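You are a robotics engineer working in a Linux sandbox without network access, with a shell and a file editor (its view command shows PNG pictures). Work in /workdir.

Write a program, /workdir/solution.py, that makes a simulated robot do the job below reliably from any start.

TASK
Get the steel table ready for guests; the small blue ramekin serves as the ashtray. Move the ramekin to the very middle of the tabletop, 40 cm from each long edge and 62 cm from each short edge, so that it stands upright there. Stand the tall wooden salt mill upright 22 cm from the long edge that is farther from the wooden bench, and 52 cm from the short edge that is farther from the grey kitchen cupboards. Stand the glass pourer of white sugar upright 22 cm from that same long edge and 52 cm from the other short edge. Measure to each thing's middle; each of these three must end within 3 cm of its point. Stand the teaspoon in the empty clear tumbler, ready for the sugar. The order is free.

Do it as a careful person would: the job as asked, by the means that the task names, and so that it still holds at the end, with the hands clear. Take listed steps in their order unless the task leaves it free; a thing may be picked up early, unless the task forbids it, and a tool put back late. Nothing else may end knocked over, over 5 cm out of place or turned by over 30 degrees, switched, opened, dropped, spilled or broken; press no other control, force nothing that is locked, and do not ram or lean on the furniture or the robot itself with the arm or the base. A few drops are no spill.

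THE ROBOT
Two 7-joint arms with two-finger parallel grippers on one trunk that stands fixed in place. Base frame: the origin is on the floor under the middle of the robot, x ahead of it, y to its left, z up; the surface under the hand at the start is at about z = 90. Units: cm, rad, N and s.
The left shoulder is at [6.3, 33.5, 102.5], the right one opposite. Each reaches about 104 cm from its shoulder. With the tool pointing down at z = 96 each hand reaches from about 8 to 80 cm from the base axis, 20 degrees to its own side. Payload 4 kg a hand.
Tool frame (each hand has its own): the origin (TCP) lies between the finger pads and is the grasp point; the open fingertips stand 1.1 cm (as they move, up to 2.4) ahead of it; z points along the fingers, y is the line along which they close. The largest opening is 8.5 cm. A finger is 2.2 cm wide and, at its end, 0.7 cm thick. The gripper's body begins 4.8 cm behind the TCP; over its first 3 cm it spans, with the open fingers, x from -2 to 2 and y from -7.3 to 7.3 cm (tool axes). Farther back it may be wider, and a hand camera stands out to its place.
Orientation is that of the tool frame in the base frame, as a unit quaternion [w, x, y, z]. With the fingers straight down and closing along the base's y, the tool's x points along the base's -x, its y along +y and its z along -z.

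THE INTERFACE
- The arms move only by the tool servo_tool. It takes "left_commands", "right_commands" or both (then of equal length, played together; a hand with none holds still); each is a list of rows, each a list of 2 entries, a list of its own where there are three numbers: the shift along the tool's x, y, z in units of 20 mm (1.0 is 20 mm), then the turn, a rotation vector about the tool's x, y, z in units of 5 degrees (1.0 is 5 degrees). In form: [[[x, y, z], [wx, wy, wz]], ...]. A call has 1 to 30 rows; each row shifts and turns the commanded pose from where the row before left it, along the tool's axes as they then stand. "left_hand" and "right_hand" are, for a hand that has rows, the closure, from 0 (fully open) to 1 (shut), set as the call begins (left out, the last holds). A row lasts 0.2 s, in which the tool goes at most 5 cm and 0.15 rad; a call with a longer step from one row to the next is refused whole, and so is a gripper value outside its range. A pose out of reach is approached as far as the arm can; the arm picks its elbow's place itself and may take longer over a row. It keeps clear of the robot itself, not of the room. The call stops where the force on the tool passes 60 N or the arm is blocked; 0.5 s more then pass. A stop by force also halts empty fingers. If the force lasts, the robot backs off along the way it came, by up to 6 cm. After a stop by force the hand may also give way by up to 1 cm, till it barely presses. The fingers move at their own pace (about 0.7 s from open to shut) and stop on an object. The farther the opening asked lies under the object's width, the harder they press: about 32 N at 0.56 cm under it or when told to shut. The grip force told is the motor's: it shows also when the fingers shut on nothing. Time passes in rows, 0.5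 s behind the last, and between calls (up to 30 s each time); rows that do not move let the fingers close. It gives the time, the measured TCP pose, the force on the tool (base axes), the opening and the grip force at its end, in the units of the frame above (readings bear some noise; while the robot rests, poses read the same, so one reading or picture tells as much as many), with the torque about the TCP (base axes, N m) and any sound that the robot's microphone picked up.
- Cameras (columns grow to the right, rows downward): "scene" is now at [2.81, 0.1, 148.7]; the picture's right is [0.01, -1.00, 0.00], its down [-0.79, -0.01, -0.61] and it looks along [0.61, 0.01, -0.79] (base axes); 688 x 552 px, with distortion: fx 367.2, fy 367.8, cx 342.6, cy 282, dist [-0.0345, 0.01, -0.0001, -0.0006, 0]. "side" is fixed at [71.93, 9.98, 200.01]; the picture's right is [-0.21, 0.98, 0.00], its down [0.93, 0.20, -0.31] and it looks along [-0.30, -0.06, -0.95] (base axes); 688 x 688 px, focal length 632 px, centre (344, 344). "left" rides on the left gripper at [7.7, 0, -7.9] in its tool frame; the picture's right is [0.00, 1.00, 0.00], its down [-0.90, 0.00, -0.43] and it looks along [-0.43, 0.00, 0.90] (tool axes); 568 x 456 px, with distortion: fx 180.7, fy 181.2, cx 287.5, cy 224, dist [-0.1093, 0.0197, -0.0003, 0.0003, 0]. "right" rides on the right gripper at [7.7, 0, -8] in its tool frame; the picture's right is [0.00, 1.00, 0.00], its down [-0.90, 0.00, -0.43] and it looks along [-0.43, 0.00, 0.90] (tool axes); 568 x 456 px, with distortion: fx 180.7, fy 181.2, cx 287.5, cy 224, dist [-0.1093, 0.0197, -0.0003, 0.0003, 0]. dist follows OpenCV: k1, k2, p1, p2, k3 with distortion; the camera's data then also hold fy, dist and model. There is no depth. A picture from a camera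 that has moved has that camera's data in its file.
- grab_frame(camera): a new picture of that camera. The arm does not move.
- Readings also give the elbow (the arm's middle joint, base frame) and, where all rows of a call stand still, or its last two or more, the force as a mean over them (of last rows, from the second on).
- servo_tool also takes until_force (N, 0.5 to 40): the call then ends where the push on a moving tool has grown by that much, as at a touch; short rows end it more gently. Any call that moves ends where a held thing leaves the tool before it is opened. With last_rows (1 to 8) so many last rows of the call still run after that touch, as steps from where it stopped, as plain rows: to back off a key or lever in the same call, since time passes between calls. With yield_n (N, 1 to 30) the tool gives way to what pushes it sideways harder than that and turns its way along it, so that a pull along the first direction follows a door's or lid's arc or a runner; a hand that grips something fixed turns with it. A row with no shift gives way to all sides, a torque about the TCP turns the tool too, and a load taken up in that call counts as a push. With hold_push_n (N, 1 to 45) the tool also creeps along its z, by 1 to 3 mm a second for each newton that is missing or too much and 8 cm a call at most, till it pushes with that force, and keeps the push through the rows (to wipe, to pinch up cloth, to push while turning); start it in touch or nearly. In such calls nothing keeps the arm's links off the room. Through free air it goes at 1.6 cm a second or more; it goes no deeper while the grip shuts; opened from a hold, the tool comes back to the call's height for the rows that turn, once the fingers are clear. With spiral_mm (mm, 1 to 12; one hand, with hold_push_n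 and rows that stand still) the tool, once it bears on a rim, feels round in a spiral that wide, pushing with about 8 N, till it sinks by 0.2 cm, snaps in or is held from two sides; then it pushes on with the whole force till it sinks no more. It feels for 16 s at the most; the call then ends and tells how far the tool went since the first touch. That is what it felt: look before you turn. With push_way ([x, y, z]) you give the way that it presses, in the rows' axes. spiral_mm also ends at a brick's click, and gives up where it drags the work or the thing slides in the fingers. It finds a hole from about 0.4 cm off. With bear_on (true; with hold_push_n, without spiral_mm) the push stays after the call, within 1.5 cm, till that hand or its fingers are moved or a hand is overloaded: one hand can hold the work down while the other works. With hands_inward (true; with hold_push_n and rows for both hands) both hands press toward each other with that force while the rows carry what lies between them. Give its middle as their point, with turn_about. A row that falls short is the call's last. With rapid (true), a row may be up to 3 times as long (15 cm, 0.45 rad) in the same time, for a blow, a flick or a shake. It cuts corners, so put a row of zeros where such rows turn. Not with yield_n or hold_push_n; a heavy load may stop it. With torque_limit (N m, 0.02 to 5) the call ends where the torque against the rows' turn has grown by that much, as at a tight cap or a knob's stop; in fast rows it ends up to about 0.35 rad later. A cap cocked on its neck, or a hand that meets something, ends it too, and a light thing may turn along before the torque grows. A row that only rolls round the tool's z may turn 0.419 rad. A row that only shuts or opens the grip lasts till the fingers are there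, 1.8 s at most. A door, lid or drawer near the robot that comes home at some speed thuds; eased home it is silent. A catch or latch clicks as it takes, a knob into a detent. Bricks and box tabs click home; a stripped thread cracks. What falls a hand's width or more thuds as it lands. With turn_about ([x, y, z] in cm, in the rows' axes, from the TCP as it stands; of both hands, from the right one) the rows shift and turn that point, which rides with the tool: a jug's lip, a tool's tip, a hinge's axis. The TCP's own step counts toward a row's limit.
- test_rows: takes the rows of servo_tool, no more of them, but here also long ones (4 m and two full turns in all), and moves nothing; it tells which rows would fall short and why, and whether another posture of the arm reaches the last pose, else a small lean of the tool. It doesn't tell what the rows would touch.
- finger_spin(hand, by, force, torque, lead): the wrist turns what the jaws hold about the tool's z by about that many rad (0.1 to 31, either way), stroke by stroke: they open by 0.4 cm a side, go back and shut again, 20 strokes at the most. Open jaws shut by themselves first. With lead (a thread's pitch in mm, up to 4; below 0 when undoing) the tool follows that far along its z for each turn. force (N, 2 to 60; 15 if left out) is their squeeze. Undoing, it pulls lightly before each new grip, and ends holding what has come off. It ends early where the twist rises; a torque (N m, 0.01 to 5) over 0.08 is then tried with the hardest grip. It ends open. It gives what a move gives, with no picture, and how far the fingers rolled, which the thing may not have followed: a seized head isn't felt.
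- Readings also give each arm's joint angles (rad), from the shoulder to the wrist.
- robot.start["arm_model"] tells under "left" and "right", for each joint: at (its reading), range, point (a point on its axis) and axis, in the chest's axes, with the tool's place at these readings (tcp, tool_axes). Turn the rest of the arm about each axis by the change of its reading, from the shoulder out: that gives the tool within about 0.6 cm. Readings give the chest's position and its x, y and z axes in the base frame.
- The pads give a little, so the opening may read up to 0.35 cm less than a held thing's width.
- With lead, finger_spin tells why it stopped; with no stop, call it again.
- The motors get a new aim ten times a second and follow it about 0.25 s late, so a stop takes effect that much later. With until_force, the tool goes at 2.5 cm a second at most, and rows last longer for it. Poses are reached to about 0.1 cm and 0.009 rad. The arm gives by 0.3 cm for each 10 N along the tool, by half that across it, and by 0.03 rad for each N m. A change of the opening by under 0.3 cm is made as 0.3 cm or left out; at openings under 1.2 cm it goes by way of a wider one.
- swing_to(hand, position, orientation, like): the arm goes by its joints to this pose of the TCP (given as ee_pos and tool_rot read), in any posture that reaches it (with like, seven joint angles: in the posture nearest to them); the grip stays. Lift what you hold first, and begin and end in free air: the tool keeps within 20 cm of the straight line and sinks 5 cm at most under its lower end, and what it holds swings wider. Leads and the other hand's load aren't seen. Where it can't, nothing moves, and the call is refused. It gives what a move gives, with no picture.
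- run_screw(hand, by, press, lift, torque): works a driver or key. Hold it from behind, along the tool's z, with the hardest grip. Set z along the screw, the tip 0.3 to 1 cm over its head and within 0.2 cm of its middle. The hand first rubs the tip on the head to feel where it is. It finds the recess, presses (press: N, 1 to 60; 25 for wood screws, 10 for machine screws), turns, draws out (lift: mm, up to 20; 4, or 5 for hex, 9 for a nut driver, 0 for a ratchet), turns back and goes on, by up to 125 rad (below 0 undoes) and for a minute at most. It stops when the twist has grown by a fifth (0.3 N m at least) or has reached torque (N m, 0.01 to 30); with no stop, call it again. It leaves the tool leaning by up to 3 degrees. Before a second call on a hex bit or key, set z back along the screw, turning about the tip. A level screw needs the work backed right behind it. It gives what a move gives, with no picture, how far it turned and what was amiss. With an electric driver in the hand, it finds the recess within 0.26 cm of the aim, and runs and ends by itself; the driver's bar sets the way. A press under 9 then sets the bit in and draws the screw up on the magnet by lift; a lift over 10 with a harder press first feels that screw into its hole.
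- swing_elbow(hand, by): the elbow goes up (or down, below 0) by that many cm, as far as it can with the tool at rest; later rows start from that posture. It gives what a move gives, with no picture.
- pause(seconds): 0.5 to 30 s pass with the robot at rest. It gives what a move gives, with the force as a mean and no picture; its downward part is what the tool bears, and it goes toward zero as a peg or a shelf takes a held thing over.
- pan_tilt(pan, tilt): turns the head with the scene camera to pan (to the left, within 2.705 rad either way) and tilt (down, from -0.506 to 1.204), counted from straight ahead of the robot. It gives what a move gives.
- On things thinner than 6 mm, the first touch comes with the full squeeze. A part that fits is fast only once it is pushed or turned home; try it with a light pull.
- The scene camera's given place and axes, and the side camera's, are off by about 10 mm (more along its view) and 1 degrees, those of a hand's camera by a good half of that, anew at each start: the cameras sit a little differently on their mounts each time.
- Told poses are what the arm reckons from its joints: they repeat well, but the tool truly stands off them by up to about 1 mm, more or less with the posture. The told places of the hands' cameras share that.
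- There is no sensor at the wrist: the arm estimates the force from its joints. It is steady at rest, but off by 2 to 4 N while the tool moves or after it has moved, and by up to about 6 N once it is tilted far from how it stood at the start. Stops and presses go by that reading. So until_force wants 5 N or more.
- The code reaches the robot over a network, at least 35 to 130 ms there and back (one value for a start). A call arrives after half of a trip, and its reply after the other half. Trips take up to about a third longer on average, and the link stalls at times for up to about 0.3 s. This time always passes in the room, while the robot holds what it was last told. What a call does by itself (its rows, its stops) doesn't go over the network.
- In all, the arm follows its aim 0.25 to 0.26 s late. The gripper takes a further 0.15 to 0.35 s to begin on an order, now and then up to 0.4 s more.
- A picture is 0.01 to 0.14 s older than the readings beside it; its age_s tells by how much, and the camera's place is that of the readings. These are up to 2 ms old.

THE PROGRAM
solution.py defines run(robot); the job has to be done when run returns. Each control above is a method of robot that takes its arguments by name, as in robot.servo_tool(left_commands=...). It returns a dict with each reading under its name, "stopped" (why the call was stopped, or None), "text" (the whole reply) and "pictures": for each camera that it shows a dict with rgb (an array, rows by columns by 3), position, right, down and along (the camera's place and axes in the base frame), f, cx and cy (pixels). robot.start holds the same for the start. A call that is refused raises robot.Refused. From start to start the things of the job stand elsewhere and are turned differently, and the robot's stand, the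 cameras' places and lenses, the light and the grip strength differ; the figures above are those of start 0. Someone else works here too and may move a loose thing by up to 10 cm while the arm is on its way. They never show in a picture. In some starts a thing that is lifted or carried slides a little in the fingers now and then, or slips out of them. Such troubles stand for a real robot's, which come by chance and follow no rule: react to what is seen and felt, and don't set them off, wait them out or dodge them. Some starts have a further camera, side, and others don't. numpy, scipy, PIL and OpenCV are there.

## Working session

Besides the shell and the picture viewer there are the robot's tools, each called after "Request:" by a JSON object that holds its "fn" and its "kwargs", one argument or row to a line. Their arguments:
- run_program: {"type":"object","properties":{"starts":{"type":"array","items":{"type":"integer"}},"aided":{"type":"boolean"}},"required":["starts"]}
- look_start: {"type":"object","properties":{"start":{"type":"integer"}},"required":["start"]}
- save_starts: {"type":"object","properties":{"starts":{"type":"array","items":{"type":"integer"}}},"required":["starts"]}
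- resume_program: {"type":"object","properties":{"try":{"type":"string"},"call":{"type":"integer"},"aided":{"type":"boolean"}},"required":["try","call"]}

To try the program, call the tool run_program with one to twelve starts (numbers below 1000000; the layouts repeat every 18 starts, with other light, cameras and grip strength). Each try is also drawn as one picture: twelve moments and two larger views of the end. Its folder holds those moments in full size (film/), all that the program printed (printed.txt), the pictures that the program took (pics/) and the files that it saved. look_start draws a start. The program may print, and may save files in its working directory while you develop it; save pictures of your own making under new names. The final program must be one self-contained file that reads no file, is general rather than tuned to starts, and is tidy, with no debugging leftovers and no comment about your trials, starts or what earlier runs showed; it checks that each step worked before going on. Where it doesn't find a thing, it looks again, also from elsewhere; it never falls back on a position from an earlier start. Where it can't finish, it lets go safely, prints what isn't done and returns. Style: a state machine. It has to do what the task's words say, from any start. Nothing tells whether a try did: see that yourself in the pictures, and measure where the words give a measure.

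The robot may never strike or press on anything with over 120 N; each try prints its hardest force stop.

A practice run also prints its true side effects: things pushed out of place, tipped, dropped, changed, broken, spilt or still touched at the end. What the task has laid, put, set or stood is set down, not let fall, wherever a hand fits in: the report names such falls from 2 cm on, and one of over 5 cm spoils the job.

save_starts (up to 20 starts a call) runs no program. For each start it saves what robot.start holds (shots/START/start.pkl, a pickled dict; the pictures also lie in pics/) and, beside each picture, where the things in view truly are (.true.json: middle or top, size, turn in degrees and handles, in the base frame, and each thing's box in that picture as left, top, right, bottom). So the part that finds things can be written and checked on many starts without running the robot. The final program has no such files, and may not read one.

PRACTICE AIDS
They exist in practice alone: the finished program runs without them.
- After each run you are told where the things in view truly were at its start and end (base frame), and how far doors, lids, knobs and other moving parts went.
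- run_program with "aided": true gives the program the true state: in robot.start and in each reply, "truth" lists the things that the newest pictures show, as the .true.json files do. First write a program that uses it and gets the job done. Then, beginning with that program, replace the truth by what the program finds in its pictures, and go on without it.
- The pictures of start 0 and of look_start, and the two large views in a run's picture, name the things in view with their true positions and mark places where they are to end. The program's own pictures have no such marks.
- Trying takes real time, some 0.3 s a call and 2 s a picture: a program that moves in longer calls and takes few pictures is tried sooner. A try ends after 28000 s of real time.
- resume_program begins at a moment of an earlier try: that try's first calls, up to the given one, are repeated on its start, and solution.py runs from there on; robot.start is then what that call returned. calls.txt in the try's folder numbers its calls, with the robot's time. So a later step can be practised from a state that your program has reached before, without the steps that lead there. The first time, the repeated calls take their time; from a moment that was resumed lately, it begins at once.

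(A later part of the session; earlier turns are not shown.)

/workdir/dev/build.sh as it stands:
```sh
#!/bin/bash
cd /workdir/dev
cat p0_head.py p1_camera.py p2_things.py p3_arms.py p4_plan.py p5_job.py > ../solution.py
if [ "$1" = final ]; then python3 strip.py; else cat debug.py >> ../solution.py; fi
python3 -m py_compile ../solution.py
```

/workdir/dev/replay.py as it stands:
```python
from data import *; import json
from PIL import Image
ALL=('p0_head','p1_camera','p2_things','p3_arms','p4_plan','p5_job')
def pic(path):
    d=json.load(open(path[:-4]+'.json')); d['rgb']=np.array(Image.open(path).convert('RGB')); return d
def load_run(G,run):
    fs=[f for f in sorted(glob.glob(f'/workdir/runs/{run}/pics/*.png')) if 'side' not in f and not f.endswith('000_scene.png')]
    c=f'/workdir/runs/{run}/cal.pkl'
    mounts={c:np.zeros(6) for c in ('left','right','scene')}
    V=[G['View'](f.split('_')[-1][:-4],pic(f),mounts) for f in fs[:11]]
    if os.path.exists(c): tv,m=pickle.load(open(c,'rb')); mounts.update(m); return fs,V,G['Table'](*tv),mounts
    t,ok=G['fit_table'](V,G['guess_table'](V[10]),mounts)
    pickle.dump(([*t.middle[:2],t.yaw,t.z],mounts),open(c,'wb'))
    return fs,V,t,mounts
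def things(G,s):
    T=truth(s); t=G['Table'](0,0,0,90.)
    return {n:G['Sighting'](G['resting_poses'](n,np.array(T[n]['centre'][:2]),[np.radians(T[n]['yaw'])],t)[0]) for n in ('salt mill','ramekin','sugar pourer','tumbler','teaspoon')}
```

Request:
{"fn": "run_program", "kwargs": {
  "starts": [39,57,75,42,44,47]
}}

```text
start 39: the program ran to its end; ended at 262 s after 174 calls; force stops 1, the hardest at 62 N; side effects: none; picture: runs/022_start39/film.png
truly, at the start (base frame, cm): ramekin middle [58.4, 6.6, 92.3], turned -50.0 degrees; steel table top [75.0, -5.0, 90.0], turned -90.0 degrees; salt mill middle [59.2, -13.8, 99.0], turned -144.0 degrees; sugar pourer middle [40.1, 19.1, 96.7], turned 151.0 degrees; teaspoon middle [59.5, -5.5, 90.7], turned 169.0 degrees; tumbler middle [43.9, -56.1, 94.6], turned 66.0 degrees; basil sprig middle [66.2, 31.3, 99.7], turned -111.0 degrees; basil sprig middle [62.0, 37.6, 98.9], turned -85.0 degrees
truly, at the end (base frame, cm): ramekin middle [75.3, -4.2, 92.3], turned 1.0 degrees; steel table top [75.0, -5.0, 90.0], turned -90.0 degrees; salt mill middle [57.1, 5.1, 99.0], turned -145.0 degrees; sugar pourer middle [57.1, -14.6, 96.7], turned 133.0 degrees; teaspoon middle [45.0, -55.2, 96.7], turned -154.0 degrees; tumbler middle [44.0, -55.9, 94.6], turned 67.0 degrees
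truly, parts that move: kitchen scale tare button slides from 0 (shut) to 2 (open) mm: -0 at the start, -0 to -0 on the way, -0 at the end
pourer grip point -0.5
topple (np.float64(6.003507073204908), np.float64(1.308996938995747))
The table is ready.

start 57: the program ran to its end; ended at 348 s after 225 calls; force stops 0; side effects: none; picture: runs/022_start57/film.png
truly, at the start (base frame, cm): ramekin middle [58.4, 6.6, 92.3], turned -50.0 degrees; steel table top [75.0, -5.0, 90.0], turned -90.0 degrees; salt mill middle [59.2, -13.8, 99.0], turned -144.0 degrees; sugar pourer middle [40.1, 19.1, 96.7], turned 151.0 degrees; teaspoon middle [59.5, -5.5, 90.7], turned 169.0 degrees; tumbler middle [43.9, -56.1, 94.6], turned 66.0 degrees; basil sprig middle [66.2, 31.3, 99.7], turned -111.0 degrees; basil sprig middle [62.0, 37.6, 98.9], turned -85.0 degrees
truly, at the end (base frame, cm): ramekin middle [75.4, -4.4, 92.3], turned -44.0 degrees; steel table top [75.0, -5.0, 90.0], turned -90.0 degrees; salt mill middle [57.2, 5.1, 99.0], turned -144.0 degrees; sugar pourer middle [57.1, -14.9, 96.7], turned -11.0 degrees; teaspoon middle [45.3, -55.9, 96.8], turned -153.0 degrees; tumbler middle [43.9, -56.1, 94.6], turned 65.0 degrees
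truly, parts that move: kitchen scale tare button slides from 0 (shut) to 2 (open) mm: -0 at the start, -0 to -0 on the way, -0 at the end
pourer grip point 4.0
topple (np.float64(6.081533480390711), np.float64(1.308996938995747))
The table is ready.

start 75: the program ran to its end; ended at 323 s after 198 calls; force stops 0; side effects: none; picture: runs/022_start75/film.png
truly, at the start (base frame, cm): ramekin middle [58.4, 6.6, 92.3], turned -50.0 degrees; steel table top [75.0, -5.0, 90.0], turned -90.0 degrees; salt mill middle [59.2, -13.8, 99.0], turned -144.0 degrees; sugar pourer middle [40.1, 19.1, 96.7], turned 151.0 degrees; teaspoon middle [59.5, -5.5, 90.7], turned 169.0 degrees; tumbler middle [43.9, -56.1, 94.6], turned 66.0 degrees; basil sprig middle [66.2, 31.3, 99.7], turned -111.0 degrees; basil sprig middle [62.0, 37.6, 98.9], turned -85.0 degrees
truly, at the end (base frame, cm): ramekin middle [75.6, -4.1, 92.3], turned -116.0 degrees; steel table top [75.0, -5.0, 90.0], turned -90.0 degrees; salt mill middle [57.1, 5.1, 99.0], turned -144.0 degrees; sugar pourer middle [57.3, -14.7, 96.7], turned 151.0 degrees; teaspoon middle [45.3, -55.9, 96.8], turned -151.0 degrees; tumbler middle [44.0, -56.1, 94.6], turned 65.0 degrees
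truly, parts that move: kitchen scale tare button slides from 0 (shut) to 2 (open) mm: -0 at the start, -0 to -0 on the way, -0 at the end
pourer grip point 4.0
topple (np.float64(6.078626765750897), np.float64(1.308996938995747))
The table is ready.

start 42: the program ran to its end; ended at 273 s after 182 calls; force stops 0; side effects: none; picture: runs/022_start42/film.png
truly, at the start (base frame, cm): ramekin middle [35.8, 22.6, 92.3], turned 101.0 degrees; steel table top [70.0, 0.0, 90.0], turned -90.0 degrees; salt mill middle [36.0, -31.7, 99.0], turned 42.0 degrees; sugar pourer middle [49.6, 20.0, 96.7], turned -178.0 degrees; teaspoon middle [35.8, 7.6, 90.7], turned -51.0 degrees; tumbler middle [56.7, -41.6, 94.6], turned -14.0 degrees; basil sprig middle [61.2, 36.3, 99.7], turned -111.0 degrees; basil sprig middle [57.0, 42.6, 98.9], turned -85.0 degrees
truly, at the end (base frame, cm): ramekin middle [70.3, 0.6, 92.3], turned 105.0 degrees; steel table top [70.0, 0.0, 90.0], turned -90.0 degrees; salt mill middle [52.0, 10.2, 99.0], turned 42.0 degrees; sugar pourer middle [52.3, -10.0, 96.7], turned -177.0 degrees; teaspoon middle [57.2, -40.4, 96.7], turned -108.0 degrees; tumbler middle [56.7, -41.6, 94.6], turned -14.0 degrees; basil sprig middle [60.3, 45.4, 99.9], turned -103.0 degrees; basil sprig middle [57.0, 42.6, 98.9], turned -85.0 degrees
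truly, parts that move: kitchen scale tare button slides from 0 (shut) to 2 (open) mm: -0 at the start, -0 to -0 on the way, -0 at the end
pourer grip point 4.0
topple (np.float64(8.769999672648726), np.float64(4.71238898038469))
The table is ready.

start 44: the program ran to its end; ended at 325 s after 248 calls; force stops 0; side effects: none; picture: runs/022_start44/film.png
truly, at the start (base frame, cm): ramekin middle [41.5, 24.6, 92.3], turned 129.0 degrees; steel table top [65.0, 5.0, 90.0], turned -90.0 degrees; salt mill middle [30.0, -20.7, 99.0], turned 74.0 degrees; sugar pourer middle [32.9, 37.9, 96.7], turned 141.0 degrees; teaspoon middle [48.5, 6.4, 90.7], turned -1.0 degrees; tumbler middle [34.0, -31.2, 94.6], turned -168.0 degrees; basil sprig middle [56.2, 41.3, 99.7], turned -111.0 degrees; basil sprig middle [52.0, 47.6, 98.9], turned -85.0 degrees; dough ball middle [70.0, -13.0, 91.7]; flour bowl middle [68.5, 25.4, 94.0], turned -90.0 degrees; serving spoon middle [68.1, 29.9, 95.5], turned -87.0 degrees; basil sprig middle [62.7, 44.4, 98.6], turned -92.0 degrees; basil sprig middle [55.3, 50.4, 99.9], turned -103.0 degrees
truly, at the end (base frame, cm): ramekin middle [65.6, 5.4, 92.3], turned 134.0 degrees; steel table top [65.0, 5.0, 90.0], turned -90.0 degrees; salt mill middle [47.3, 15.1, 99.0], turned 78.0 degrees; sugar pourer middle [47.3, -5.0, 96.7], turned 139.0 degrees; teaspoon middle [34.7, -30.1, 96.7], turned -105.0 degrees; tumbler middle [34.0, -31.2, 94.6], turned -168.0 degrees; basil sprig middle [55.3, 50.4, 99.9], turned -103.0 degrees; basil sprig middle [52.0, 47.6, 98.9], turned -85.0 degrees; basil sprig middle [56.2, 41.3, 99.7], turned -111.0 degrees; basil sprig middle [62.3, 49.3, 99.5], turned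 -92.0 degrees
truly, parts that move: kitchen scale tare button slides from 0 (shut) to 2 (open) mm: -0 at the start, -0 to -0 on the way, -0 at the end
pourer grip point -0.5
topple (np.float64(7.540881316789509), np.float64(1.0471975511965976))
The table is ready.

start 47: the program ran to its end; ended at 313 s after 185 calls; force stops 0; side effects: none; picture: runs/022_start47/film.png
truly, at the start (base frame, cm): ramekin middle [37.9, 11.3, 92.3], turned 113.0 degrees; steel table top [65.0, -5.0, 90.0], turned -90.0 degrees; salt mill middle [37.9, -17.2, 99.0], turned 10.0 degrees; sugar pourer middle [32.6, 26.8, 96.7], turned -89.0 degrees; teaspoon middle [27.2, -3.7, 90.7], turned 94.0 degrees; tumbler middle [35.4, -44.4, 94.6], turned -109.0 degrees; basil sprig middle [56.2, 31.3, 99.7], turned -111.0 degrees; basil sprig middle [52.0, 37.6, 98.9], turned -85.0 degrees; basil sprig middle [62.7, 34.4, 98.6], turned -92.0 degrees; basil sprig middle [55.3, 40.4, 99.9], turned -103.0 degrees; serving spoon middle [68.1, 19.9, 95.5], turned -87.0 degrees; flour bowl middle [68.5, 15.4, 94.0], turned -90.0 degrees; wide glass middle [57.5, 36.6, 95.0], turned -90.0 degrees; basil sprig middle [62.3, 39.4, 99.5], turned -91.0 degrees
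truly, at the end (base frame, cm): ramekin middle [64.7, -4.3, 92.3], turned 134.0 degrees; steel table top [65.0, -5.0, 90.0], turned -90.0 degrees; salt mill middle [46.9, 5.1, 99.0], turned 9.0 degrees; sugar pourer middle [46.9, -14.7, 96.7], turned -90.0 degrees; teaspoon middle [35.0, -45.7, 96.8], turned 90.0 degrees; tumbler middle [35.4, -44.4, 94.6], turned -109.0 degrees; basil sprig middle [55.3, 40.4, 99.9], turned -103.0 degrees; basil sprig middle [52.0, 37.6, 98.9], turned -85.0 degrees
truly, parts that move: kitchen scale tare button slides from 0 (shut) to 2 (open) mm: -0 at the start, -0 to -0 on the way, -0 at the end
pourer grip point 4.0
topple (np.float64(7.211102550927978), np.float64(1.0471975511965976))
The table is ready.
```

```bash
cd /workdir; for s in 39 57 75 42 44 47; do echo == $s; cut -c1-210 runs/022_start$s/log.txt | sed 's/| J.*//' | grep -E "PLAN|stopped|RISE|REROUTE|DOUBT|LOOK_AGAIN|sug\([-0-9. ]+ [0-9]+/0" | grep -vE "touch" | awk '!/seen/ || !s++' | head -30; done; grep -n -i "force" runs/022_start39/calls.txt | grep -v until | head
```

```text
== 39
  57.1 #25 PLAN ramekin right lean 20 side 1 cost 25.6 grasp [58.98 10.64 94.52  0.    0.35] release [72.33 -1.77 94.52  0.79  0.35] legs 3 top 3.5 
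 107.2 #58 PLAN salt mill right lean 20 side 1 cost 5.5 grasp [ 59.17 -13.66 104.22  -0.     0.35] release [ 57.26   5.29 104.22  -0.     0.35] legs 5 top 3.5 
 155.4 #91 PLAN teaspoon right lean 0 side -1 cost 13.0 grasp [61.83 -5.79 92.47 -0.2  -0.  ] release [ 44.38 -55.63  99.95   0.52   1.09] legs 6 top 19.1 
 219.0 #135 PLAN sugar pourer right lean 20 side 1 cost 0.8 grasp [ 43.8    9.78 100.62   0.52   0.35] release [ 57.27 -14.71 100.62   0.52   0.35] legs 4 top 3.5 
 262.0 #170 State.DOUBT 
== 57
  62.0 #26 seen sal(59.2 -13.8 s0.82) ram(58.8 6.6 s0.83) sug(44.1 32.5 74/0 s0.67) tum(44.2 -56.3 s0.76) tea(60.3 -5.6 170/0 s0.55) 
  62.0 #26 PLAN ramekin right lean 20 side 1 cost 16.0 grasp [55.86  9.52 94.48  0.79  0.35] release [72.24 -1.85 94.48  0.79  0.35] legs 4 top 3.5 
 116.8 #62 PLAN salt mill right lean 20 side 1 cost 5.3 grasp [ 59.16 -13.81 104.18   0.52   0.35] release [ 57.15   5.19 104.18   0.52   0.35] legs 5 top 3.5 
 167.2 #95 PLAN teaspoon right lean 0 side -1 cost 13.4 grasp [61.86 -5.91 92.43 -0.2  -0.  ] release [ 44.55 -56.07  99.9    0.52   1.09] legs 6 top 19.1 
 235.2 #139 PLAN sugar pourer left lean 24 side 1 cost 13.2 grasp [44.84 36.42 93.18 -1.82  0.42] release [ 57.19 -14.81 100.73  -2.88  -1.15] legs 6 top 11.0 
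 264.4 #162 State.REROUTE 
 264.4 #162 PLAN sugar pourer left lean 24 side 1 cost 5.5 grasp [ 45.53  24.99 101.53  -2.05   0.09] release [ 43.77  27.64 100.73   1.57  -1.15] legs 2 top 2.7 
 299.0 #177 PLAN sugar pourer right lean 20 side 1 cost 0.9 grasp [ 44.62  21.26 100.58   0.52   0.35] release [ 57.19 -14.81 100.58   0.52   0.35] legs 5 top 3.5 
 347.6 #215 State.DOUBT 
== 75
  63.1 #26 PLAN ramekin right lean 20 side 1 cost 16.1 grasp [54.59  6.55 94.43  1.57  0.35] release [71.53 -2.72 94.43  1.05  0.35] legs 4 top 3.5 
  96.2 #43 PLAN ramekin right lean 28 side -1 cost 25.3 grasp [55.26  4.92 94.43  2.09  0.49] release [78.71 -6.87 94.43  1.05  0.49] legs 3 top 3.5 
 154.7 #77 PLAN salt mill right lean 20 side 1 cost 5.4 grasp [ 59.1  -13.8  104.13  -0.     0.35] release [ 57.12   5.2  104.13   0.     0.35] legs 5 top 3.5 
 200.5 #110 PLAN teaspoon right lean 0 side -1 cost 13.0 grasp [61.81 -5.96 92.38 -0.2  -0.  ] release [ 44.61 -56.29  99.86   0.52   1.09] legs 6 top 19.1 
 269.8 #154 PLAN sugar pourer right lean 28 side 1 cost 0.9 grasp [ 42.85  27.81 100.53   0.52   0.49] release [ 57.13 -14.8  100.53   0.52   0.49] legs 5 top 3.5 
 323.2 #193 State.DOUBT 
== 42
  62.8 #26 PLAN teaspoon right lean 10 side 1 cost 9.2 grasp [34.61  9.28 92.51 -0.9   0.17] release [ 56.99 -41.3   99.88  -1.83  -0.92] legs 5 top 19.0 
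 124.0 #67 PLAN ramekin right lean 20 side 1 cost 19.1 grasp [32.28 24.73 94.4   1.05  0.35] release [66.58  2.26 94.4   1.05  0.35] legs 6 top 3.5 
 185.2 #111 PLAN sugar pourer left lean 20 side 1 cost 0.2 grasp [ 49.96  11.95 100.5   -0.79   0.35] release [ 52.2   -9.87 100.5   -0.79   0.35] legs 3 top 3.5 
 226.3 #142 PLAN salt mill left lean 28 side 1 cost 0.9 grasp [ 36.23 -31.94 104.1   -1.05   0.49] release [ 52.14  10.13 104.1   -1.05   0.49] legs 5 top 3.5 
 272.8 #178 State.DOUBT 
== 44
  61.9 #26 PLAN teaspoon right lean 10 side 1 cost 11.0 grasp [47.16  6.41 92.54  0.    0.17] release [ 34.33 -31.32 100.15  -1.83  -1.04] legs 5 top 19.4 
 119.9 #66 PLAN ramekin left lean 12 side 1 cost 13.9 grasp [39.05 27.53 94.44  0.79  0.21] release [62.52  7.89 94.44  0.79  0.21] legs 5 top 3.5 
 166.4 #104 PLAN salt mill left lean 20 side 1 cost 10.5 grasp [ 30.23 -20.58 104.14  -1.31   0.35] release [ 47.48  15.01 104.14  -1.31   0.35] legs 5 top 3.5 
 188.7 #123 State.REROUTE 
 188.7 #123 PLAN salt mill left lean 20 side 1 cost 13.5 grasp [ 30.25 -20.63 107.47  -1.31   0.35] release [ 30.25 -17.62 104.14  -1.31   0.35] legs 2 top 0.2 
 208.4 #138 PLAN salt mill left lean 20 side 1 cost 0.3 grasp [ 30.17 -17.33 104.14  -0.79   0.35] release [ 47.48  15.01 104.14  -0.79   0.35] legs 4 top 3.5 
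 251.9 #172 PLAN sugar pourer left lean 20 side 1 cost 1.1 grasp [ 37.9   45.29 100.54   0.26   0.35] release [ 47.42  -4.99 100.54   0.26   0.35] legs 6 top 3.5 
 271.2 #193 State.REROUTE 
 271.2 #193 PLAN sugar pourer left lean 20 side 1 cost 0.1 grasp [ 37.71  34.18 103.94   0.26   0.35] release [ 37.72  34.18 100.54   0.26   0.35] legs 1 top 0.1 
 283.4 #203 PLAN sugar pourer left lean 20 side 1 cost 1.1 grasp [ 38.11  34.42 100.54   0.52   0.35] release [ 47.42  -4.99 100.54   0.52   0.35] legs 5 top 3.5 
 325.3 #240 State.DOUBT 
== 47
  63.9 #27 PLAN salt mill right lean 20 side 1 cost 0.6 grasp [ 37.86 -17.15 104.07   1.31   0.35] release [ 46.99   5.27 104.07   1.31   0.35] legs 3 top 3.5 
 125.8 #54 PLAN teaspoon right lean 10 side 1 cost 10.3 grasp [27.37 -5.57 92.48  1.65  0.17] release [ 34.95 -44.1  100.09   1.57  -1.04] legs 6 top 19.4 
 201.8 #98 PLAN ramekin right lean 20 side 1 cost 25.3 grasp [33.61 11.22 94.37  1.57  0.35] release [60.96 -5.86 94.37  1.83  0.35] legs 6 top 3.5 
 263.6 #141 PLAN sugar pourer left lean 20 side 1 cost 1.5 grasp [ 37.23  34.92 100.47  -0.52   0.35] release [ 46.93 -14.73 100.47  -0.52   0.35] legs 6 top 3.5 
 312.6 #181 State.DOUBT 
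```

```bash
cd /workdir; grep -n -iE "stop|force" runs/022_start39/calls.txt | cut -c1-220 | grep -v until_force | head; sed -n 14,30p runs/022_start39/calls.txt | cut -c1-200; cut -c1-200 runs/022_start39/log.txt | sed 's/| J.*//' | grep -E "set |down |leg [^N]|stopped"; cut -c1-200 runs/022_start39/log.txt | head -12
```

```text
14 18.2 s pan_tilt
15 18.2 s grab_frame
16 29.3 s grab_frame
17 41.1 s servo_tool
18 42.3 s servo_tool
19 44.1 s servo_tool
20 47.0 s servo_tool
21 48.6 s servo_tool
22 50.1 s servo_tool
23 51.9 s servo_tool
24 57.1 s servo_tool
25 57.1 s grab_frame
26 61.7 s test_rows
27 67.8 s servo_tool
28 67.9 s grab_frame
29 68.0 s grab_frame
30 69.7 s servo_tool
  76.5 #35 down [58.58 10.94 94.52  0.    0.35] | at [58.51 11.01 94.56 -0.    0.35] F [1.7, -0.5, 1.5] w 3.64
  91.6 #50 set [72.33 -1.77 94.52  0.79  0.35] stopped in row 18 (right hand): touch;  | at [72.22 -1.73 94.72  0.78  0.35] F [0.7, -1.8, -0.1] w 0.8
 124.2 #65 down [ 59.27 -13.61 104.22  -0.     0.35] | at [ 59.2  -13.59 104.16   0.     0.35] F [-1.1, -1.2, 2.1] w 8.52
 145.6 #86 set [ 57.26   5.29 104.22  -0.     0.35] stopped in row 20 (right hand): touch;  | at [ 57.3    5.19 104.19  -0.     0.36] F [0.3, -1.8, 0.5] w 4.72
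 178.2 #103 down [60.88 -5.66 92.47 -0.21 -0.  ] | at [60.81 -5.64 92.29 -0.21  0.  ] F [1.0, -0.6, 1.6] w 4.0
 201.7 #127 set [ 44.38 -55.63  99.95   0.52   1.09] None | at [ 44.48 -55.49  99.88   0.52   1.09] F [-0.4, 0.7, 3.3] w 0.72
 234.9 #146 down [ 43.35   9.88 100.62   0.52   0.35] | at [ 43.33   9.84 100.63   0.52   0.35] F [0.8, 0.4, 1.9] w 8.52
 251.7 #164 set [ 57.27 -14.71 100.62   0.52   0.35] stopped in row 19 (right hand): touch;  | at [ 57.19 -14.64 100.69   0.53   0.35] F [0.1, -1.0, 0.5] w 5.84
   0.0 #0 State.MEASURE 
  18.2 #15 table [75.26 -4.7  90.02] 0.0006410959493468914 True 
  18.2 #15 State.SURVEY 
  18.2 #16 seen sal(59.2 -13.7 s0.77) ram(58.9 6.7 s0.81) sug(40.5 19.3 s0.76) tum(44.0 -55.9 s0.64) tea(60.2 -5.4 170/0 s0.55) 
  18.2 #16 State.CHOOSE | J [-0.02 -0.16  0.76  1.42  0.15  1.63 -0.15] [ 0.67 -0.39  1.    1.43  0.46  1.74 -0.5 ]
  51.9 #23 State.SURVEY 
  57.1 #25 seen sal(59.2 -13.7 s0.78) ram(59.0 6.5 s0.73) sug(43.7 9.8 s0.70) tum(44.1 -55.9 s0.65) tea(60.1 -5.4 170/0 s0.53) 
  57.1 #25 State.CHOOSE | J [-0.12 -0.14  0.69  1.42  0.11  1.63 -0.11] [ 0.67 -0.39  1.    1.43  0.46  1.74 -0.5 ]
  57.1 #25 test right every row is in reach 
  57.1 #25 PLAN ramekin right lean 20 side 1 cost 25.6 grasp [58.98 10.64 94.52  0.    0.35] release [72.33 -1.77 94.52  0.79  0.35] legs 3 top 3.5 
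  57.1 #25 State.APPROACH 
  67.8 #28 seen sal(59.2 -13.6 s0.78) ram(58.5 6.8 s0.94) sug(43.7 9.8 s0.69) tum(44.2 -56.4 s0.47) tea(60.2 -5.4 170/0 s0.56) 
```

```bash
cd /workdir/dev && ./build.sh final && cp ../solution.py final_v3.py && mkdir -p v3 && cp p?_*.py v3/ && wc -l ../solution.py && awk 'length>120' ../solution.py | wc -l && grep -n -E "debug|_random|topple\b" ../solution.py; python3 -m pyflakes ../solution.py 2>&1 | head; (python3 t_plan.py "range(90,99)" > /tmp/p0.txt 2>&1 & python3 t_plan.py "range(99,108)" > /tmp/p1.txt 2>&1; wait); cut -c1-160 /tmp/p0.txt /tmp/p1.txt | tail -90; cmp ../solution.py final_v3.py
```

```text
long lines: [] lines 1663
1663 ../solution.py
0
python3.13: No module named pyflakes
90 tea r10/1 up19 c10 | ram r20/1 up3 c12 | sal r20/1 up3 c0 | sug l20/1 up3 c1  8
91 tea r10/1 up19 c11 | ram r20/1 up3 c12 | sal r20/1 up3 c2 | sug l28/1 up3 c8  8
92 tea r10/1 up19 c9 | ram r28/1 up3 c16 | sal r20/1 up3 c0 | sug l28/1 up3 c3  6
93 ram r28/1 up3 c21 | sal r20/1 up3 c6 | tea r0/-1 up19 c15 | sug r20/1 up3 c1  11
94 tea r10/1 up19 c9 | ram l20/1 up4 c12 | sal l20/1 up4 c2 | sug l20/1 up4 c1  8
95 ram l28/1 up3 c15 | sug l20/1 up3 c7 | tea r10/1 up19 c11 | sal l28/1 up3 c1  27
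96 tea r10/1 up19 c10 | ram r20/1 up3 c18 | sal r20/1 up3 c0 | sug l20/1 up3 c5  9
97 tea r10/1 up19 c12 | ram r12/1 up3 c12 | sal r20/1 up3 c0 | sug r20/1 up3 c2  8
98 tea r10/1 up19 c12 | ram l12/1 up3 c11 | sal l20/1 up3 c8 | sug l20/1 up3 c1  8
99 tea r10/1 up19 c10 | ram r20/1 up3 c15 | sal r20/1 up3 c0 | sug l20/1 up3 c1  7
100 tea r10/1 up19 c10 | ram r20/1 up4 c14 | sal l20/1 up4 c1 | sug l20/1 up4 c3  8
101 ram r28/-1 up7 c51 | tea r10/1 up19 c15 | sal l20/1 up3 c0 | sug r20/1 up3 c1  38
102 tea r0/1 up22 c15 | ram r20/1 up3 c17 | sal r20/1 up3 c0 | sug l20/1 up3 c3  9
103 tea r10/1 up19 c11 | ram l12/-1 up3 c15 | sal l20/1 up3 c0 | sug r28/1 up3 c1  8
104 tea r0/-1 up19 c11 | ram r20/1 up3 c12 | sal r20/1 up3 c0 | sug l20/1 up3 c8  8
105 tea r10/1 up19 c9 | ram r28/-1 up3 c13 | sal r20/1 up3 c5 | sug l28/1 up3 c5  7
106 ram r20/1 up3 c15 | sal r20/1 up3 c7 | tea r0/1 up19 c11 | sug l20/1 up3 c1  17
107 tea r0/1 up19 c11 | ram r28/1 up3 c11 | sal r20/1 up3 c2 | sug l20/1 up3 c18  23
```

Request:
{"fn": "run_program", "kwargs": {
  "starts": [108,109,110,111,112,113,114,115,116,117,118,119]
}}

```text
start 108: the program ran to its end; ended at 235 s after 160 calls; force stops 0; side effects: none; picture: runs/023_start108/film.png
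truly, at the start (base frame, cm): ramekin middle [52.1, 0.4, 92.3], turned -163.0 degrees; steel table top [70.0, 0.0, 90.0], turned -90.0 degrees; salt mill middle [54.5, -23.0, 99.0], turned -91.0 degrees; sugar pourer middle [38.0, 43.1, 96.7], turned -113.0 degrees; teaspoon middle [39.3, 6.2, 90.7], turned -51.0 degrees; tumbler middle [33.9, -33.3, 94.6], turned 171.0 degrees; basil sprig middle [61.2, 36.3, 99.7], turned -111.0 degrees; basil sprig middle [57.0, 42.6, 98.9], turned -85.0 degrees; basil sprig middle [60.3, 45.4, 99.9], turned -103.0 degrees; basil sprig middle [67.7, 39.4, 98.6], turned -92.0 degrees
truly, at the end (base frame, cm): ramekin middle [70.1, 0.6, 92.3], turned -157.0 degrees; steel table top [70.0, 0.0, 90.0], turned -90.0 degrees; salt mill middle [52.0, 10.2, 99.0], turned -90.0 degrees; sugar pourer middle [52.0, -9.8, 96.7], turned -112.0 degrees; teaspoon middle [33.9, -32.0, 96.7], turned -90.0 degrees; tumbler middle [33.9, -33.3, 94.6], turned 171.0 degrees; basil sprig middle [60.3, 45.4, 99.9], turned -103.0 degrees; basil sprig middle [57.0, 42.6, 98.9], turned -85.0 degrees
truly, parts that move: kitchen scale tare button slides from 0 (shut) to 2 (open) mm: -0 at the start, -0 to -0 on the way, -0 at the end
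The table is ready.

start 109: the program ran to its end; ended at 327 s after 222 calls; force stops 0; side effects: none; picture: runs/023_start109/film.png
truly, at the start (base frame, cm): ramekin middle [47.9, 13.3, 92.3], turned 89.0 degrees; steel table top [65.0, 5.0, 90.0], turned -90.0 degrees; salt mill middle [46.3, -9.6, 99.0], turned -44.0 degrees; sugar pourer middle [45.5, 25.0, 96.7], turned 80.0 degrees; teaspoon middle [32.6, 9.7, 90.7], turned 161.0 degrees; tumbler middle [47.9, -30.3, 94.6], turned 23.0 degrees; basil sprig middle [56.2, 41.3, 99.7], turned -111.0 degrees; basil sprig middle [52.0, 47.6, 98.9], turned -85.0 degrees; basil sprig middle [62.7, 44.4, 98.6], turned -92.0 degrees; basil sprig middle [55.3, 50.4, 99.9], turned -103.0 degrees; serving spoon middle [68.1, 29.9, 95.5], turned -87.0 degrees; flour bowl middle [68.5, 25.4, 94.0], turned -90.0 degrees
truly, at the end (base frame, cm): ramekin middle [65.5, 5.4, 92.3], turned -99.0 degrees; steel table top [65.0, 5.0, 90.0], turned -90.0 degrees; salt mill middle [47.2, 14.9, 99.0], turned -43.0 degrees; sugar pourer middle [47.0, -5.1, 96.7], turned 56.0 degrees; teaspoon middle [48.7, -31.3, 96.8], turned 131.0 degrees; tumbler middle [47.9, -30.3, 94.6], turned 23.0 degrees; basil sprig middle [55.3, 50.4, 99.9], turned -103.0 degrees; basil sprig middle [52.0, 47.6, 98.9], turned -85.0 degrees; basil sprig middle [56.2, 41.3, 99.7], turned -111.0 degrees; basil sprig middle [62.3, 49.3, 99.5], turned -92.0 degrees
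truly, parts that move: kitchen scale tare button slides from 0 (shut) to 2 (open) mm: -0 at the start, -0 to -0 on the way, -0 at the end
The table is ready.

start 110: the program ran to its end; ended at 322 s after 222 calls; force stops 0; side effects: none; picture: runs/023_start110/film.png
truly, at the start (base frame, cm): ramekin middle [58.6, 5.8, 92.3], turned -49.0 degrees; steel table top [75.0, 0.0, 90.0], turned -90.0 degrees; salt mill middle [58.6, -14.0, 99.0], turned -2.0 degrees; sugar pourer middle [51.3, 36.8, 96.7], turned 175.0 degrees; teaspoon middle [39.8, 7.1, 90.7], turned 112.0 degrees; tumbler middle [51.5, -52.7, 94.6], turned -80.0 degrees; basil sprig middle [66.2, 36.3, 99.7], turned -111.0 degrees; basil sprig middle [62.0, 42.6, 98.9], turned -85.0 degrees
truly, at the end (base frame, cm): ramekin middle [75.4, 0.5, 92.3], turned -42.0 degrees; steel table top [75.0, 0.0, 90.0], turned -90.0 degrees; salt mill middle [57.0, 10.3, 99.0], turned -4.0 degrees; sugar pourer middle [57.0, -9.8, 96.7], turned 174.0 degrees; teaspoon middle [51.9, -53.9, 96.7], turned 108.0 degrees; tumbler middle [51.5, -52.7, 94.6], turned -80.0 degrees
truly, parts that move: kitchen scale tare button slides from 0 (shut) to 2 (open) mm: -0 at the start, -0 to -0 on the way, -0 at the end
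The salt mill slipped out of the fingers.
The table is ready.

start 111: the program ran to its end; ended at 391 s after 247 calls; force stops 0; side effects: none; picture: runs/023_start111/film.png
truly, at the start (base frame, cm): ramekin middle [58.4, 6.6, 92.3], turned -50.0 degrees; steel table top [75.0, -5.0, 90.0], turned -90.0 degrees; salt mill middle [59.2, -13.8, 99.0], turned -144.0 degrees; sugar pourer middle [40.1, 19.1, 96.7], turned 151.0 degrees; teaspoon middle [59.5, -5.5, 90.7], turned 169.0 degrees; tumbler middle [43.9, -56.1, 94.6], turned 66.0 degrees; basil sprig middle [66.2, 31.3, 99.7], turned -111.0 degrees; basil sprig middle [62.0, 37.6, 98.9], turned -85.0 degrees; basil sprig middle [65.3, 40.4, 99.9], turned -103.0 degrees
truly, at the end (base frame, cm): ramekin middle [75.5, -4.1, 92.3], turned -44.0 degrees; steel table top [75.0, -5.0, 90.0], turned -90.0 degrees; salt mill middle [57.0, 5.5, 99.0], turned -145.0 degrees; sugar pourer middle [57.1, -14.7, 96.7], turned 151.0 degrees; teaspoon middle [44.1, -57.4, 96.7], turned 108.0 degrees; tumbler middle [43.9, -56.1, 94.6], turned 66.0 degrees
truly, parts that move: kitchen scale tare button slides from 0 (shut) to 2 (open) mm: -0 at the start, -0 to -0 on the way, -0 at the end
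The table is ready.

start 112: the program ran to its end; ended at 268 s after 183 calls; force stops 0; side effects: none; picture: runs/023_start112/film.png
truly, at the start (base frame, cm): ramekin middle [48.8, 21.7, 92.3], turned -112.0 degrees; steel table top [70.0, 5.0, 90.0], turned -90.0 degrees; salt mill middle [57.7, -3.0, 99.0], turned -38.0 degrees; sugar pourer middle [38.5, 36.7, 96.7], turned -75.0 degrees; teaspoon middle [41.0, 1.2, 90.7], turned -66.0 degrees; tumbler middle [55.7, -40.4, 94.6], turned 117.0 degrees; basil sprig middle [61.2, 41.3, 99.7], turned -111.0 degrees; basil sprig middle [57.0, 47.6, 98.9], turned -85.0 degrees
truly, at the end (base frame, cm): ramekin middle [70.8, 5.6, 92.3], turned -145.0 degrees; steel table top [70.0, 5.0, 90.0], turned -90.0 degrees; salt mill middle [52.0, 15.1, 99.0], turned -39.0 degrees; sugar pourer middle [52.2, -4.8, 96.7], turned -75.0 degrees; teaspoon middle [55.9, -39.1, 96.7], turned -106.0 degrees; tumbler middle [55.7, -40.4, 94.6], turned 117.0 degrees; basil sprig middle [57.0, 47.6, 98.9], turned -85.0 degrees; basil sprig middle [60.3, 50.4, 99.9], turned -103.0 degrees
truly, parts that move: kitchen scale tare button slides from 0 (shut) to 2 (open) mm: -0 at the start, -0 to -0 on the way, -0 at the end
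The table is ready.

start 113: the program ran to its end; ended at 279 s after 172 calls; force stops 0; side effects: none; picture: runs/023_start113/film.png
truly, at the start (base frame, cm): ramekin middle [44.7, 42.7, 92.3], turned 16.0 degrees; steel table top [75.0, 5.0, 90.0], turned -90.0 degrees; salt mill middle [42.6, -25.8, 99.0], turned -152.0 degrees; sugar pourer middle [59.3, 25.4, 96.7], turned 156.0 degrees; teaspoon middle [44.7, -11.7, 90.7], turned -51.0 degrees; tumbler middle [61.7, -15.5, 94.6], turned 93.0 degrees; basil sprig middle [66.2, 41.3, 99.7], turned -111.0 degrees; basil sprig middle [62.0, 47.6, 98.9], turned -85.0 degrees; basil sprig middle [65.3, 50.4, 99.9], turned -103.0 degrees; basil sprig middle [72.7, 44.4, 98.6], turned -92.0 degrees; wide glass middle [67.5, 46.6, 95.0], turned -90.0 degrees
truly, at the end (base frame, cm): ramekin middle [75.2, 5.7, 92.3], turned 21.0 degrees; steel table top [75.0, 5.0, 90.0], turned -90.0 degrees; salt mill middle [57.3, 15.2, 99.0], turned -152.0 degrees; sugar pourer middle [57.2, -4.8, 96.7], turned 156.0 degrees; teaspoon middle [61.4, -14.2, 96.8], turned -93.0 degrees; tumbler middle [61.7, -15.5, 94.6], turned 93.0 degrees; basil sprig middle [62.0, 47.6, 98.9], turned -85.0 degrees
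truly, parts that move: kitchen scale tare button slides from 0 (shut) to 2 (open) mm: -0 at the start, -0 to -0 on the way, -0 at the end
The table is ready.

start 114: the program ran to its end; ended at 334 s after 232 calls; force stops 0; side effects: none; picture: runs/023_start114/film.png
truly, at the start (base frame, cm): ramekin middle [35.8, 22.6, 92.3], turned 101.0 degrees; steel table top [70.0, 0.0, 90.0], turned -90.0 degrees; salt mill middle [36.0, -31.7, 99.0], turned 42.0 degrees; sugar pourer middle [49.6, 20.0, 96.7], turned -178.0 degrees; teaspoon middle [35.8, 7.6, 90.7], turned -51.0 degrees; tumbler middle [56.7, -41.6, 94.6], turned -14.0 degrees; basil sprig middle [61.2, 36.3, 99.7], turned -111.0 degrees; basil sprig middle [57.0, 42.6, 98.9], turned -85.0 degrees
truly, at the end (base frame, cm): ramekin middle [70.1, 0.3, 92.3], turned 106.0 degrees; steel table top [70.0, 0.0, 90.0], turned -90.0 degrees; salt mill middle [52.1, 10.2, 99.0], turned 48.0 degrees; sugar pourer middle [52.0, -10.1, 96.7], turned -175.0 degrees; teaspoon middle [56.9, -40.4, 96.7], turned -108.0 degrees; tumbler middle [56.7, -41.6, 94.6], turned -14.0 degrees; basil sprig middle [60.3, 45.4, 99.9], turned -103.0 degrees; basil sprig middle [57.0, 42.6, 98.9], turned -85.0 degrees
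truly, parts that move: kitchen scale tare button slides from 0 (shut) to 2 (open) mm: -0 at the start, -0 to -0 on the way, -0 at the end
The salt mill slipped out of the fingers.
The table is ready.

start 115: the program ran to its end; ended at 458 s after 314 calls; force stops 0; side effects: none; picture: runs/023_start115/film.png
truly, at the start (base frame, cm): ramekin middle [46.0, 7.8, 92.3], turned 9.0 degrees; steel table top [65.0, -5.0, 90.0], turned -90.0 degrees; salt mill middle [43.9, -22.5, 99.0], turned -48.0 degrees; sugar pourer middle [35.4, 30.0, 96.7], turned 107.0 degrees; teaspoon middle [41.2, -3.6, 90.7], turned 0.0 degrees; tumbler middle [29.8, -33.6, 94.6], turned 167.0 degrees; basil sprig middle [56.2, 31.3, 99.7], turned -111.0 degrees; basil sprig middle [52.0, 37.6, 98.9], turned -85.0 degrees; basil sprig middle [62.7, 34.4, 98.6], turned -92.0 degrees; serving spoon middle [68.1, 19.9, 95.5], turned -87.0 degrees; flour bowl middle [68.5, 15.4, 94.0], turned -90.0 degrees; basil sprig middle [55.3, 40.4, 99.9], turned -103.0 degrees
truly, at the end (base frame, cm): ramekin middle [65.6, -4.4, 92.3], turned 173.0 degrees; steel table top [65.0, -5.0, 90.0], turned -90.0 degrees; salt mill middle [47.0, 5.1, 99.0], turned -48.0 degrees; sugar pourer middle [47.2, -14.8, 96.7], turned 112.0 degrees; teaspoon middle [30.2, -35.1, 96.8], turned 88.0 degrees; tumbler middle [30.0, -33.8, 94.6], turned 170.0 degrees; basil sprig middle [55.3, 40.4, 99.9], turned -103.0 degrees; basil sprig middle [52.0, 37.6, 98.9], turned -85.0 degrees
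truly, parts that move: kitchen scale tare button slides from 0 (shut) to 2 (open) mm: -0 at the start, -0 to -0 on the way, -0 at the end
The teaspoon slipped out of the fingers.
The table is ready.

start 116: the program ran to its end; ended at 286 s after 190 calls; force stops 0; side effects: none; picture: runs/023_start116/film.png
truly, at the start (base frame, cm): ramekin middle [41.5, 24.6, 92.3], turned 129.0 degrees; steel table top [65.0, 5.0, 90.0], turned -90.0 degrees; salt mill middle [30.0, -20.7, 99.0], turned 74.0 degrees; sugar pourer middle [32.9, 37.9, 96.7], turned 141.0 degrees; teaspoon middle [48.5, 6.4, 90.7], turned -1.0 degrees; tumbler middle [34.0, -31.2, 94.6], turned -168.0 degrees; basil sprig middle [56.2, 41.3, 99.7], turned -111.0 degrees; basil sprig middle [52.0, 47.6, 98.9], turned -85.0 degrees; basil sprig middle [55.3, 50.4, 99.9], turned -103.0 degrees; basil sprig middle [62.7, 44.4, 98.6], turned -92.0 degrees; serving spoon middle [68.1, 29.9, 95.5], turned -87.0 degrees; wide glass middle [57.5, 46.6, 95.0], turned -90.0 degrees; flour bowl middle [68.5, 25.4, 94.0], turned -90.0 degrees; basil sprig middle [62.3, 49.3, 99.5], turned -92.0 degrees; dough ball middle [70.0, -13.0, 91.7]
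truly, at the end (base frame, cm): ramekin middle [65.1, 5.7, 92.3], turned 135.0 degrees; steel table top [65.0, 5.0, 90.0], turned -90.0 degrees; salt mill middle [47.3, 15.6, 99.0], turned 74.0 degrees; sugar pourer middle [47.3, -4.4, 96.7], turned 141.0 degrees; teaspoon middle [34.6, -30.1, 96.7], turned -119.0 degrees; tumbler middle [34.0, -31.2, 94.6], turned -168.0 degrees; basil sprig middle [55.3, 50.4, 99.9], turned -103.0 degrees; basil sprig middle [52.0, 47.6, 98.9], turned -85.0 degrees; basil sprig middle [56.2, 41.3, 99.7], turned -111.0 degrees; basil sprig middle [62.3, 49.3, 99.5], turned -92.0 degrees
truly, parts that move: kitchen scale tare button slides from 0 (shut) to 2 (open) mm: -0 at the start, -0 to -0 on the way, -0 at the end
The table is ready.

start 117: the program ran to its end; ended at 256 s after 170 calls; force stops 0; side effects: none; picture: runs/023_start117/film.png
truly, at the start (base frame, cm): ramekin middle [39.6, 18.1, 92.3], turned -26.0 degrees; steel table top [70.0, -5.0, 90.0], turned -90.0 degrees; salt mill middle [53.5, -14.7, 99.0], turned -67.0 degrees; sugar pourer middle [41.7, 32.1, 96.7], turned -177.0 degrees; teaspoon middle [35.2, -1.3, 90.7], turned 38.0 degrees; tumbler middle [40.7, -44.4, 94.6], turned -75.0 degrees; basil sprig middle [61.2, 31.3, 99.7], turned -111.0 degrees; basil sprig middle [57.0, 37.6, 98.9], turned -85.0 degrees; basil sprig middle [60.3, 40.4, 99.9], turned -103.0 degrees; basil sprig middle [67.7, 34.4, 98.6], turned -92.0 degrees; serving spoon middle [73.1, 19.9, 95.5], turned -87.0 degrees; flour bowl middle [73.5, 15.4, 94.0], turned -90.0 degrees
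truly, at the end (base frame, cm): ramekin middle [70.4, -4.0, 92.3], turned -30.0 degrees; steel table top [70.0, -5.0, 90.0], turned -90.0 degrees; salt mill middle [52.3, 5.4, 99.0], turned -69.0 degrees; sugar pourer middle [51.6, -14.7, 96.7], turned -178.0 degrees; teaspoon middle [40.5, -45.7, 96.7], turned 74.0 degrees; tumbler middle [40.7, -44.4, 94.6], turned -75.0 degrees; basil sprig middle [60.3, 40.4, 99.9], turned -103.0 degrees; basil sprig middle [57.0, 37.6, 98.9], turned -85.0 degrees
truly, parts that move: kitchen scale tare button slides from 0 (shut) to 2 (open) mm: -0 at the start, -0 to -0 on the way, -0 at the end
The table is ready.

start 118: the program ran to its end; ended at 634 s after 369 calls; force stops 0; side effects: none; picture: runs/023_start118/film.png
truly, at the start (base frame, cm): ramekin middle [50.7, 17.9, 92.3], turned -146.0 degrees; steel table top [70.0, 0.0, 90.0], turned -90.0 degrees; salt mill middle [33.1, -8.6, 99.0], turned -158.0 degrees; sugar pourer middle [46.3, 39.1, 96.7], turned 161.0 degrees; teaspoon middle [47.7, 0.4, 90.7], turned 159.0 degrees; tumbler middle [52.1, -45.9, 94.6], turned 19.0 degrees; basil sprig middle [61.2, 36.3, 99.7], turned -111.0 degrees; basil sprig middle [57.0, 42.6, 98.9], turned -85.0 degrees
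truly, at the end (base frame, cm): ramekin middle [70.0, 0.7, 92.3], turned -140.0 degrees; steel table top [70.0, 0.0, 90.0], turned -90.0 degrees; salt mill middle [52.0, 10.0, 99.0], turned -158.0 degrees; sugar pourer middle [52.2, -10.2, 96.7], turned 161.0 degrees; teaspoon middle [52.5, -47.3, 96.6], turned 105.0 degrees; tumbler middle [52.1, -45.9, 94.6], turned 19.0 degrees; basil sprig middle [60.3, 45.4, 99.9], turned -103.0 degrees; basil sprig middle [57.0, 42.6, 98.9], turned -85.0 degrees
truly, parts that move: kitchen scale tare button slides from 0 (shut) to 2 (open) mm: -0 at the start, -0 to -0 on the way, -0 at the end
The teaspoon slipped out of the fingers.
The teaspoon slipped out of the fingers.
The teaspoon slipped out of the fingers.
The teaspoon slipped out of the fingers.
The table is ready.

start 119: the program ran to its end; ended at 295 s after 181 calls; force stops 0; side effects: none; picture: runs/023_start119/film.png
truly, at the start (base frame, cm): ramekin middle [37.9, 11.3, 92.3], turned 113.0 degrees; steel table top [65.0, -5.0, 90.0], turned -90.0 degrees; salt mill middle [37.9, -17.2, 99.0], turned 10.0 degrees; sugar pourer middle [32.6, 26.8, 96.7], turned -89.0 degrees; teaspoon middle [27.2, -3.7, 90.7], turned 94.0 degrees; tumbler middle [35.4, -44.4, 94.6], turned -109.0 degrees; basil sprig middle [56.2, 31.3, 99.7], turned -111.0 degrees; basil sprig middle [52.0, 37.6, 98.9], turned -85.0 degrees; flour bowl middle [68.5, 15.4, 94.0], turned -90.0 degrees; serving spoon middle [68.1, 19.9, 95.5], turned -87.0 degrees; basil sprig middle [62.7, 34.4, 98.6], turned -92.0 degrees; basil sprig middle [55.3, 40.4, 99.9], turned -103.0 degrees; wide glass middle [57.5, 36.6, 95.0], turned -90.0 degrees
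truly, at the end (base frame, cm): ramekin middle [64.9, -4.1, 92.3], turned 135.0 degrees; steel table top [65.0, -5.0, 90.0], turned -90.0 degrees; salt mill middle [47.2, 5.3, 99.0], turned 10.0 degrees; sugar pourer middle [47.1, -14.6, 96.7], turned -89.0 degrees; teaspoon middle [35.6, -45.7, 96.8], turned 85.0 degrees; tumbler middle [35.4, -44.4, 94.6], turned -109.0 degrees; basil sprig middle [55.3, 40.4, 99.9], turned -103.0 degrees; basil sprig middle [52.0, 37.6, 98.9], turned -85.0 degrees
truly, parts that move: kitchen scale tare button slides from 0 (shut) to 2 (open) mm: -0 at the start, -0 to -0 on the way, -0 at the end
The table is ready.
```

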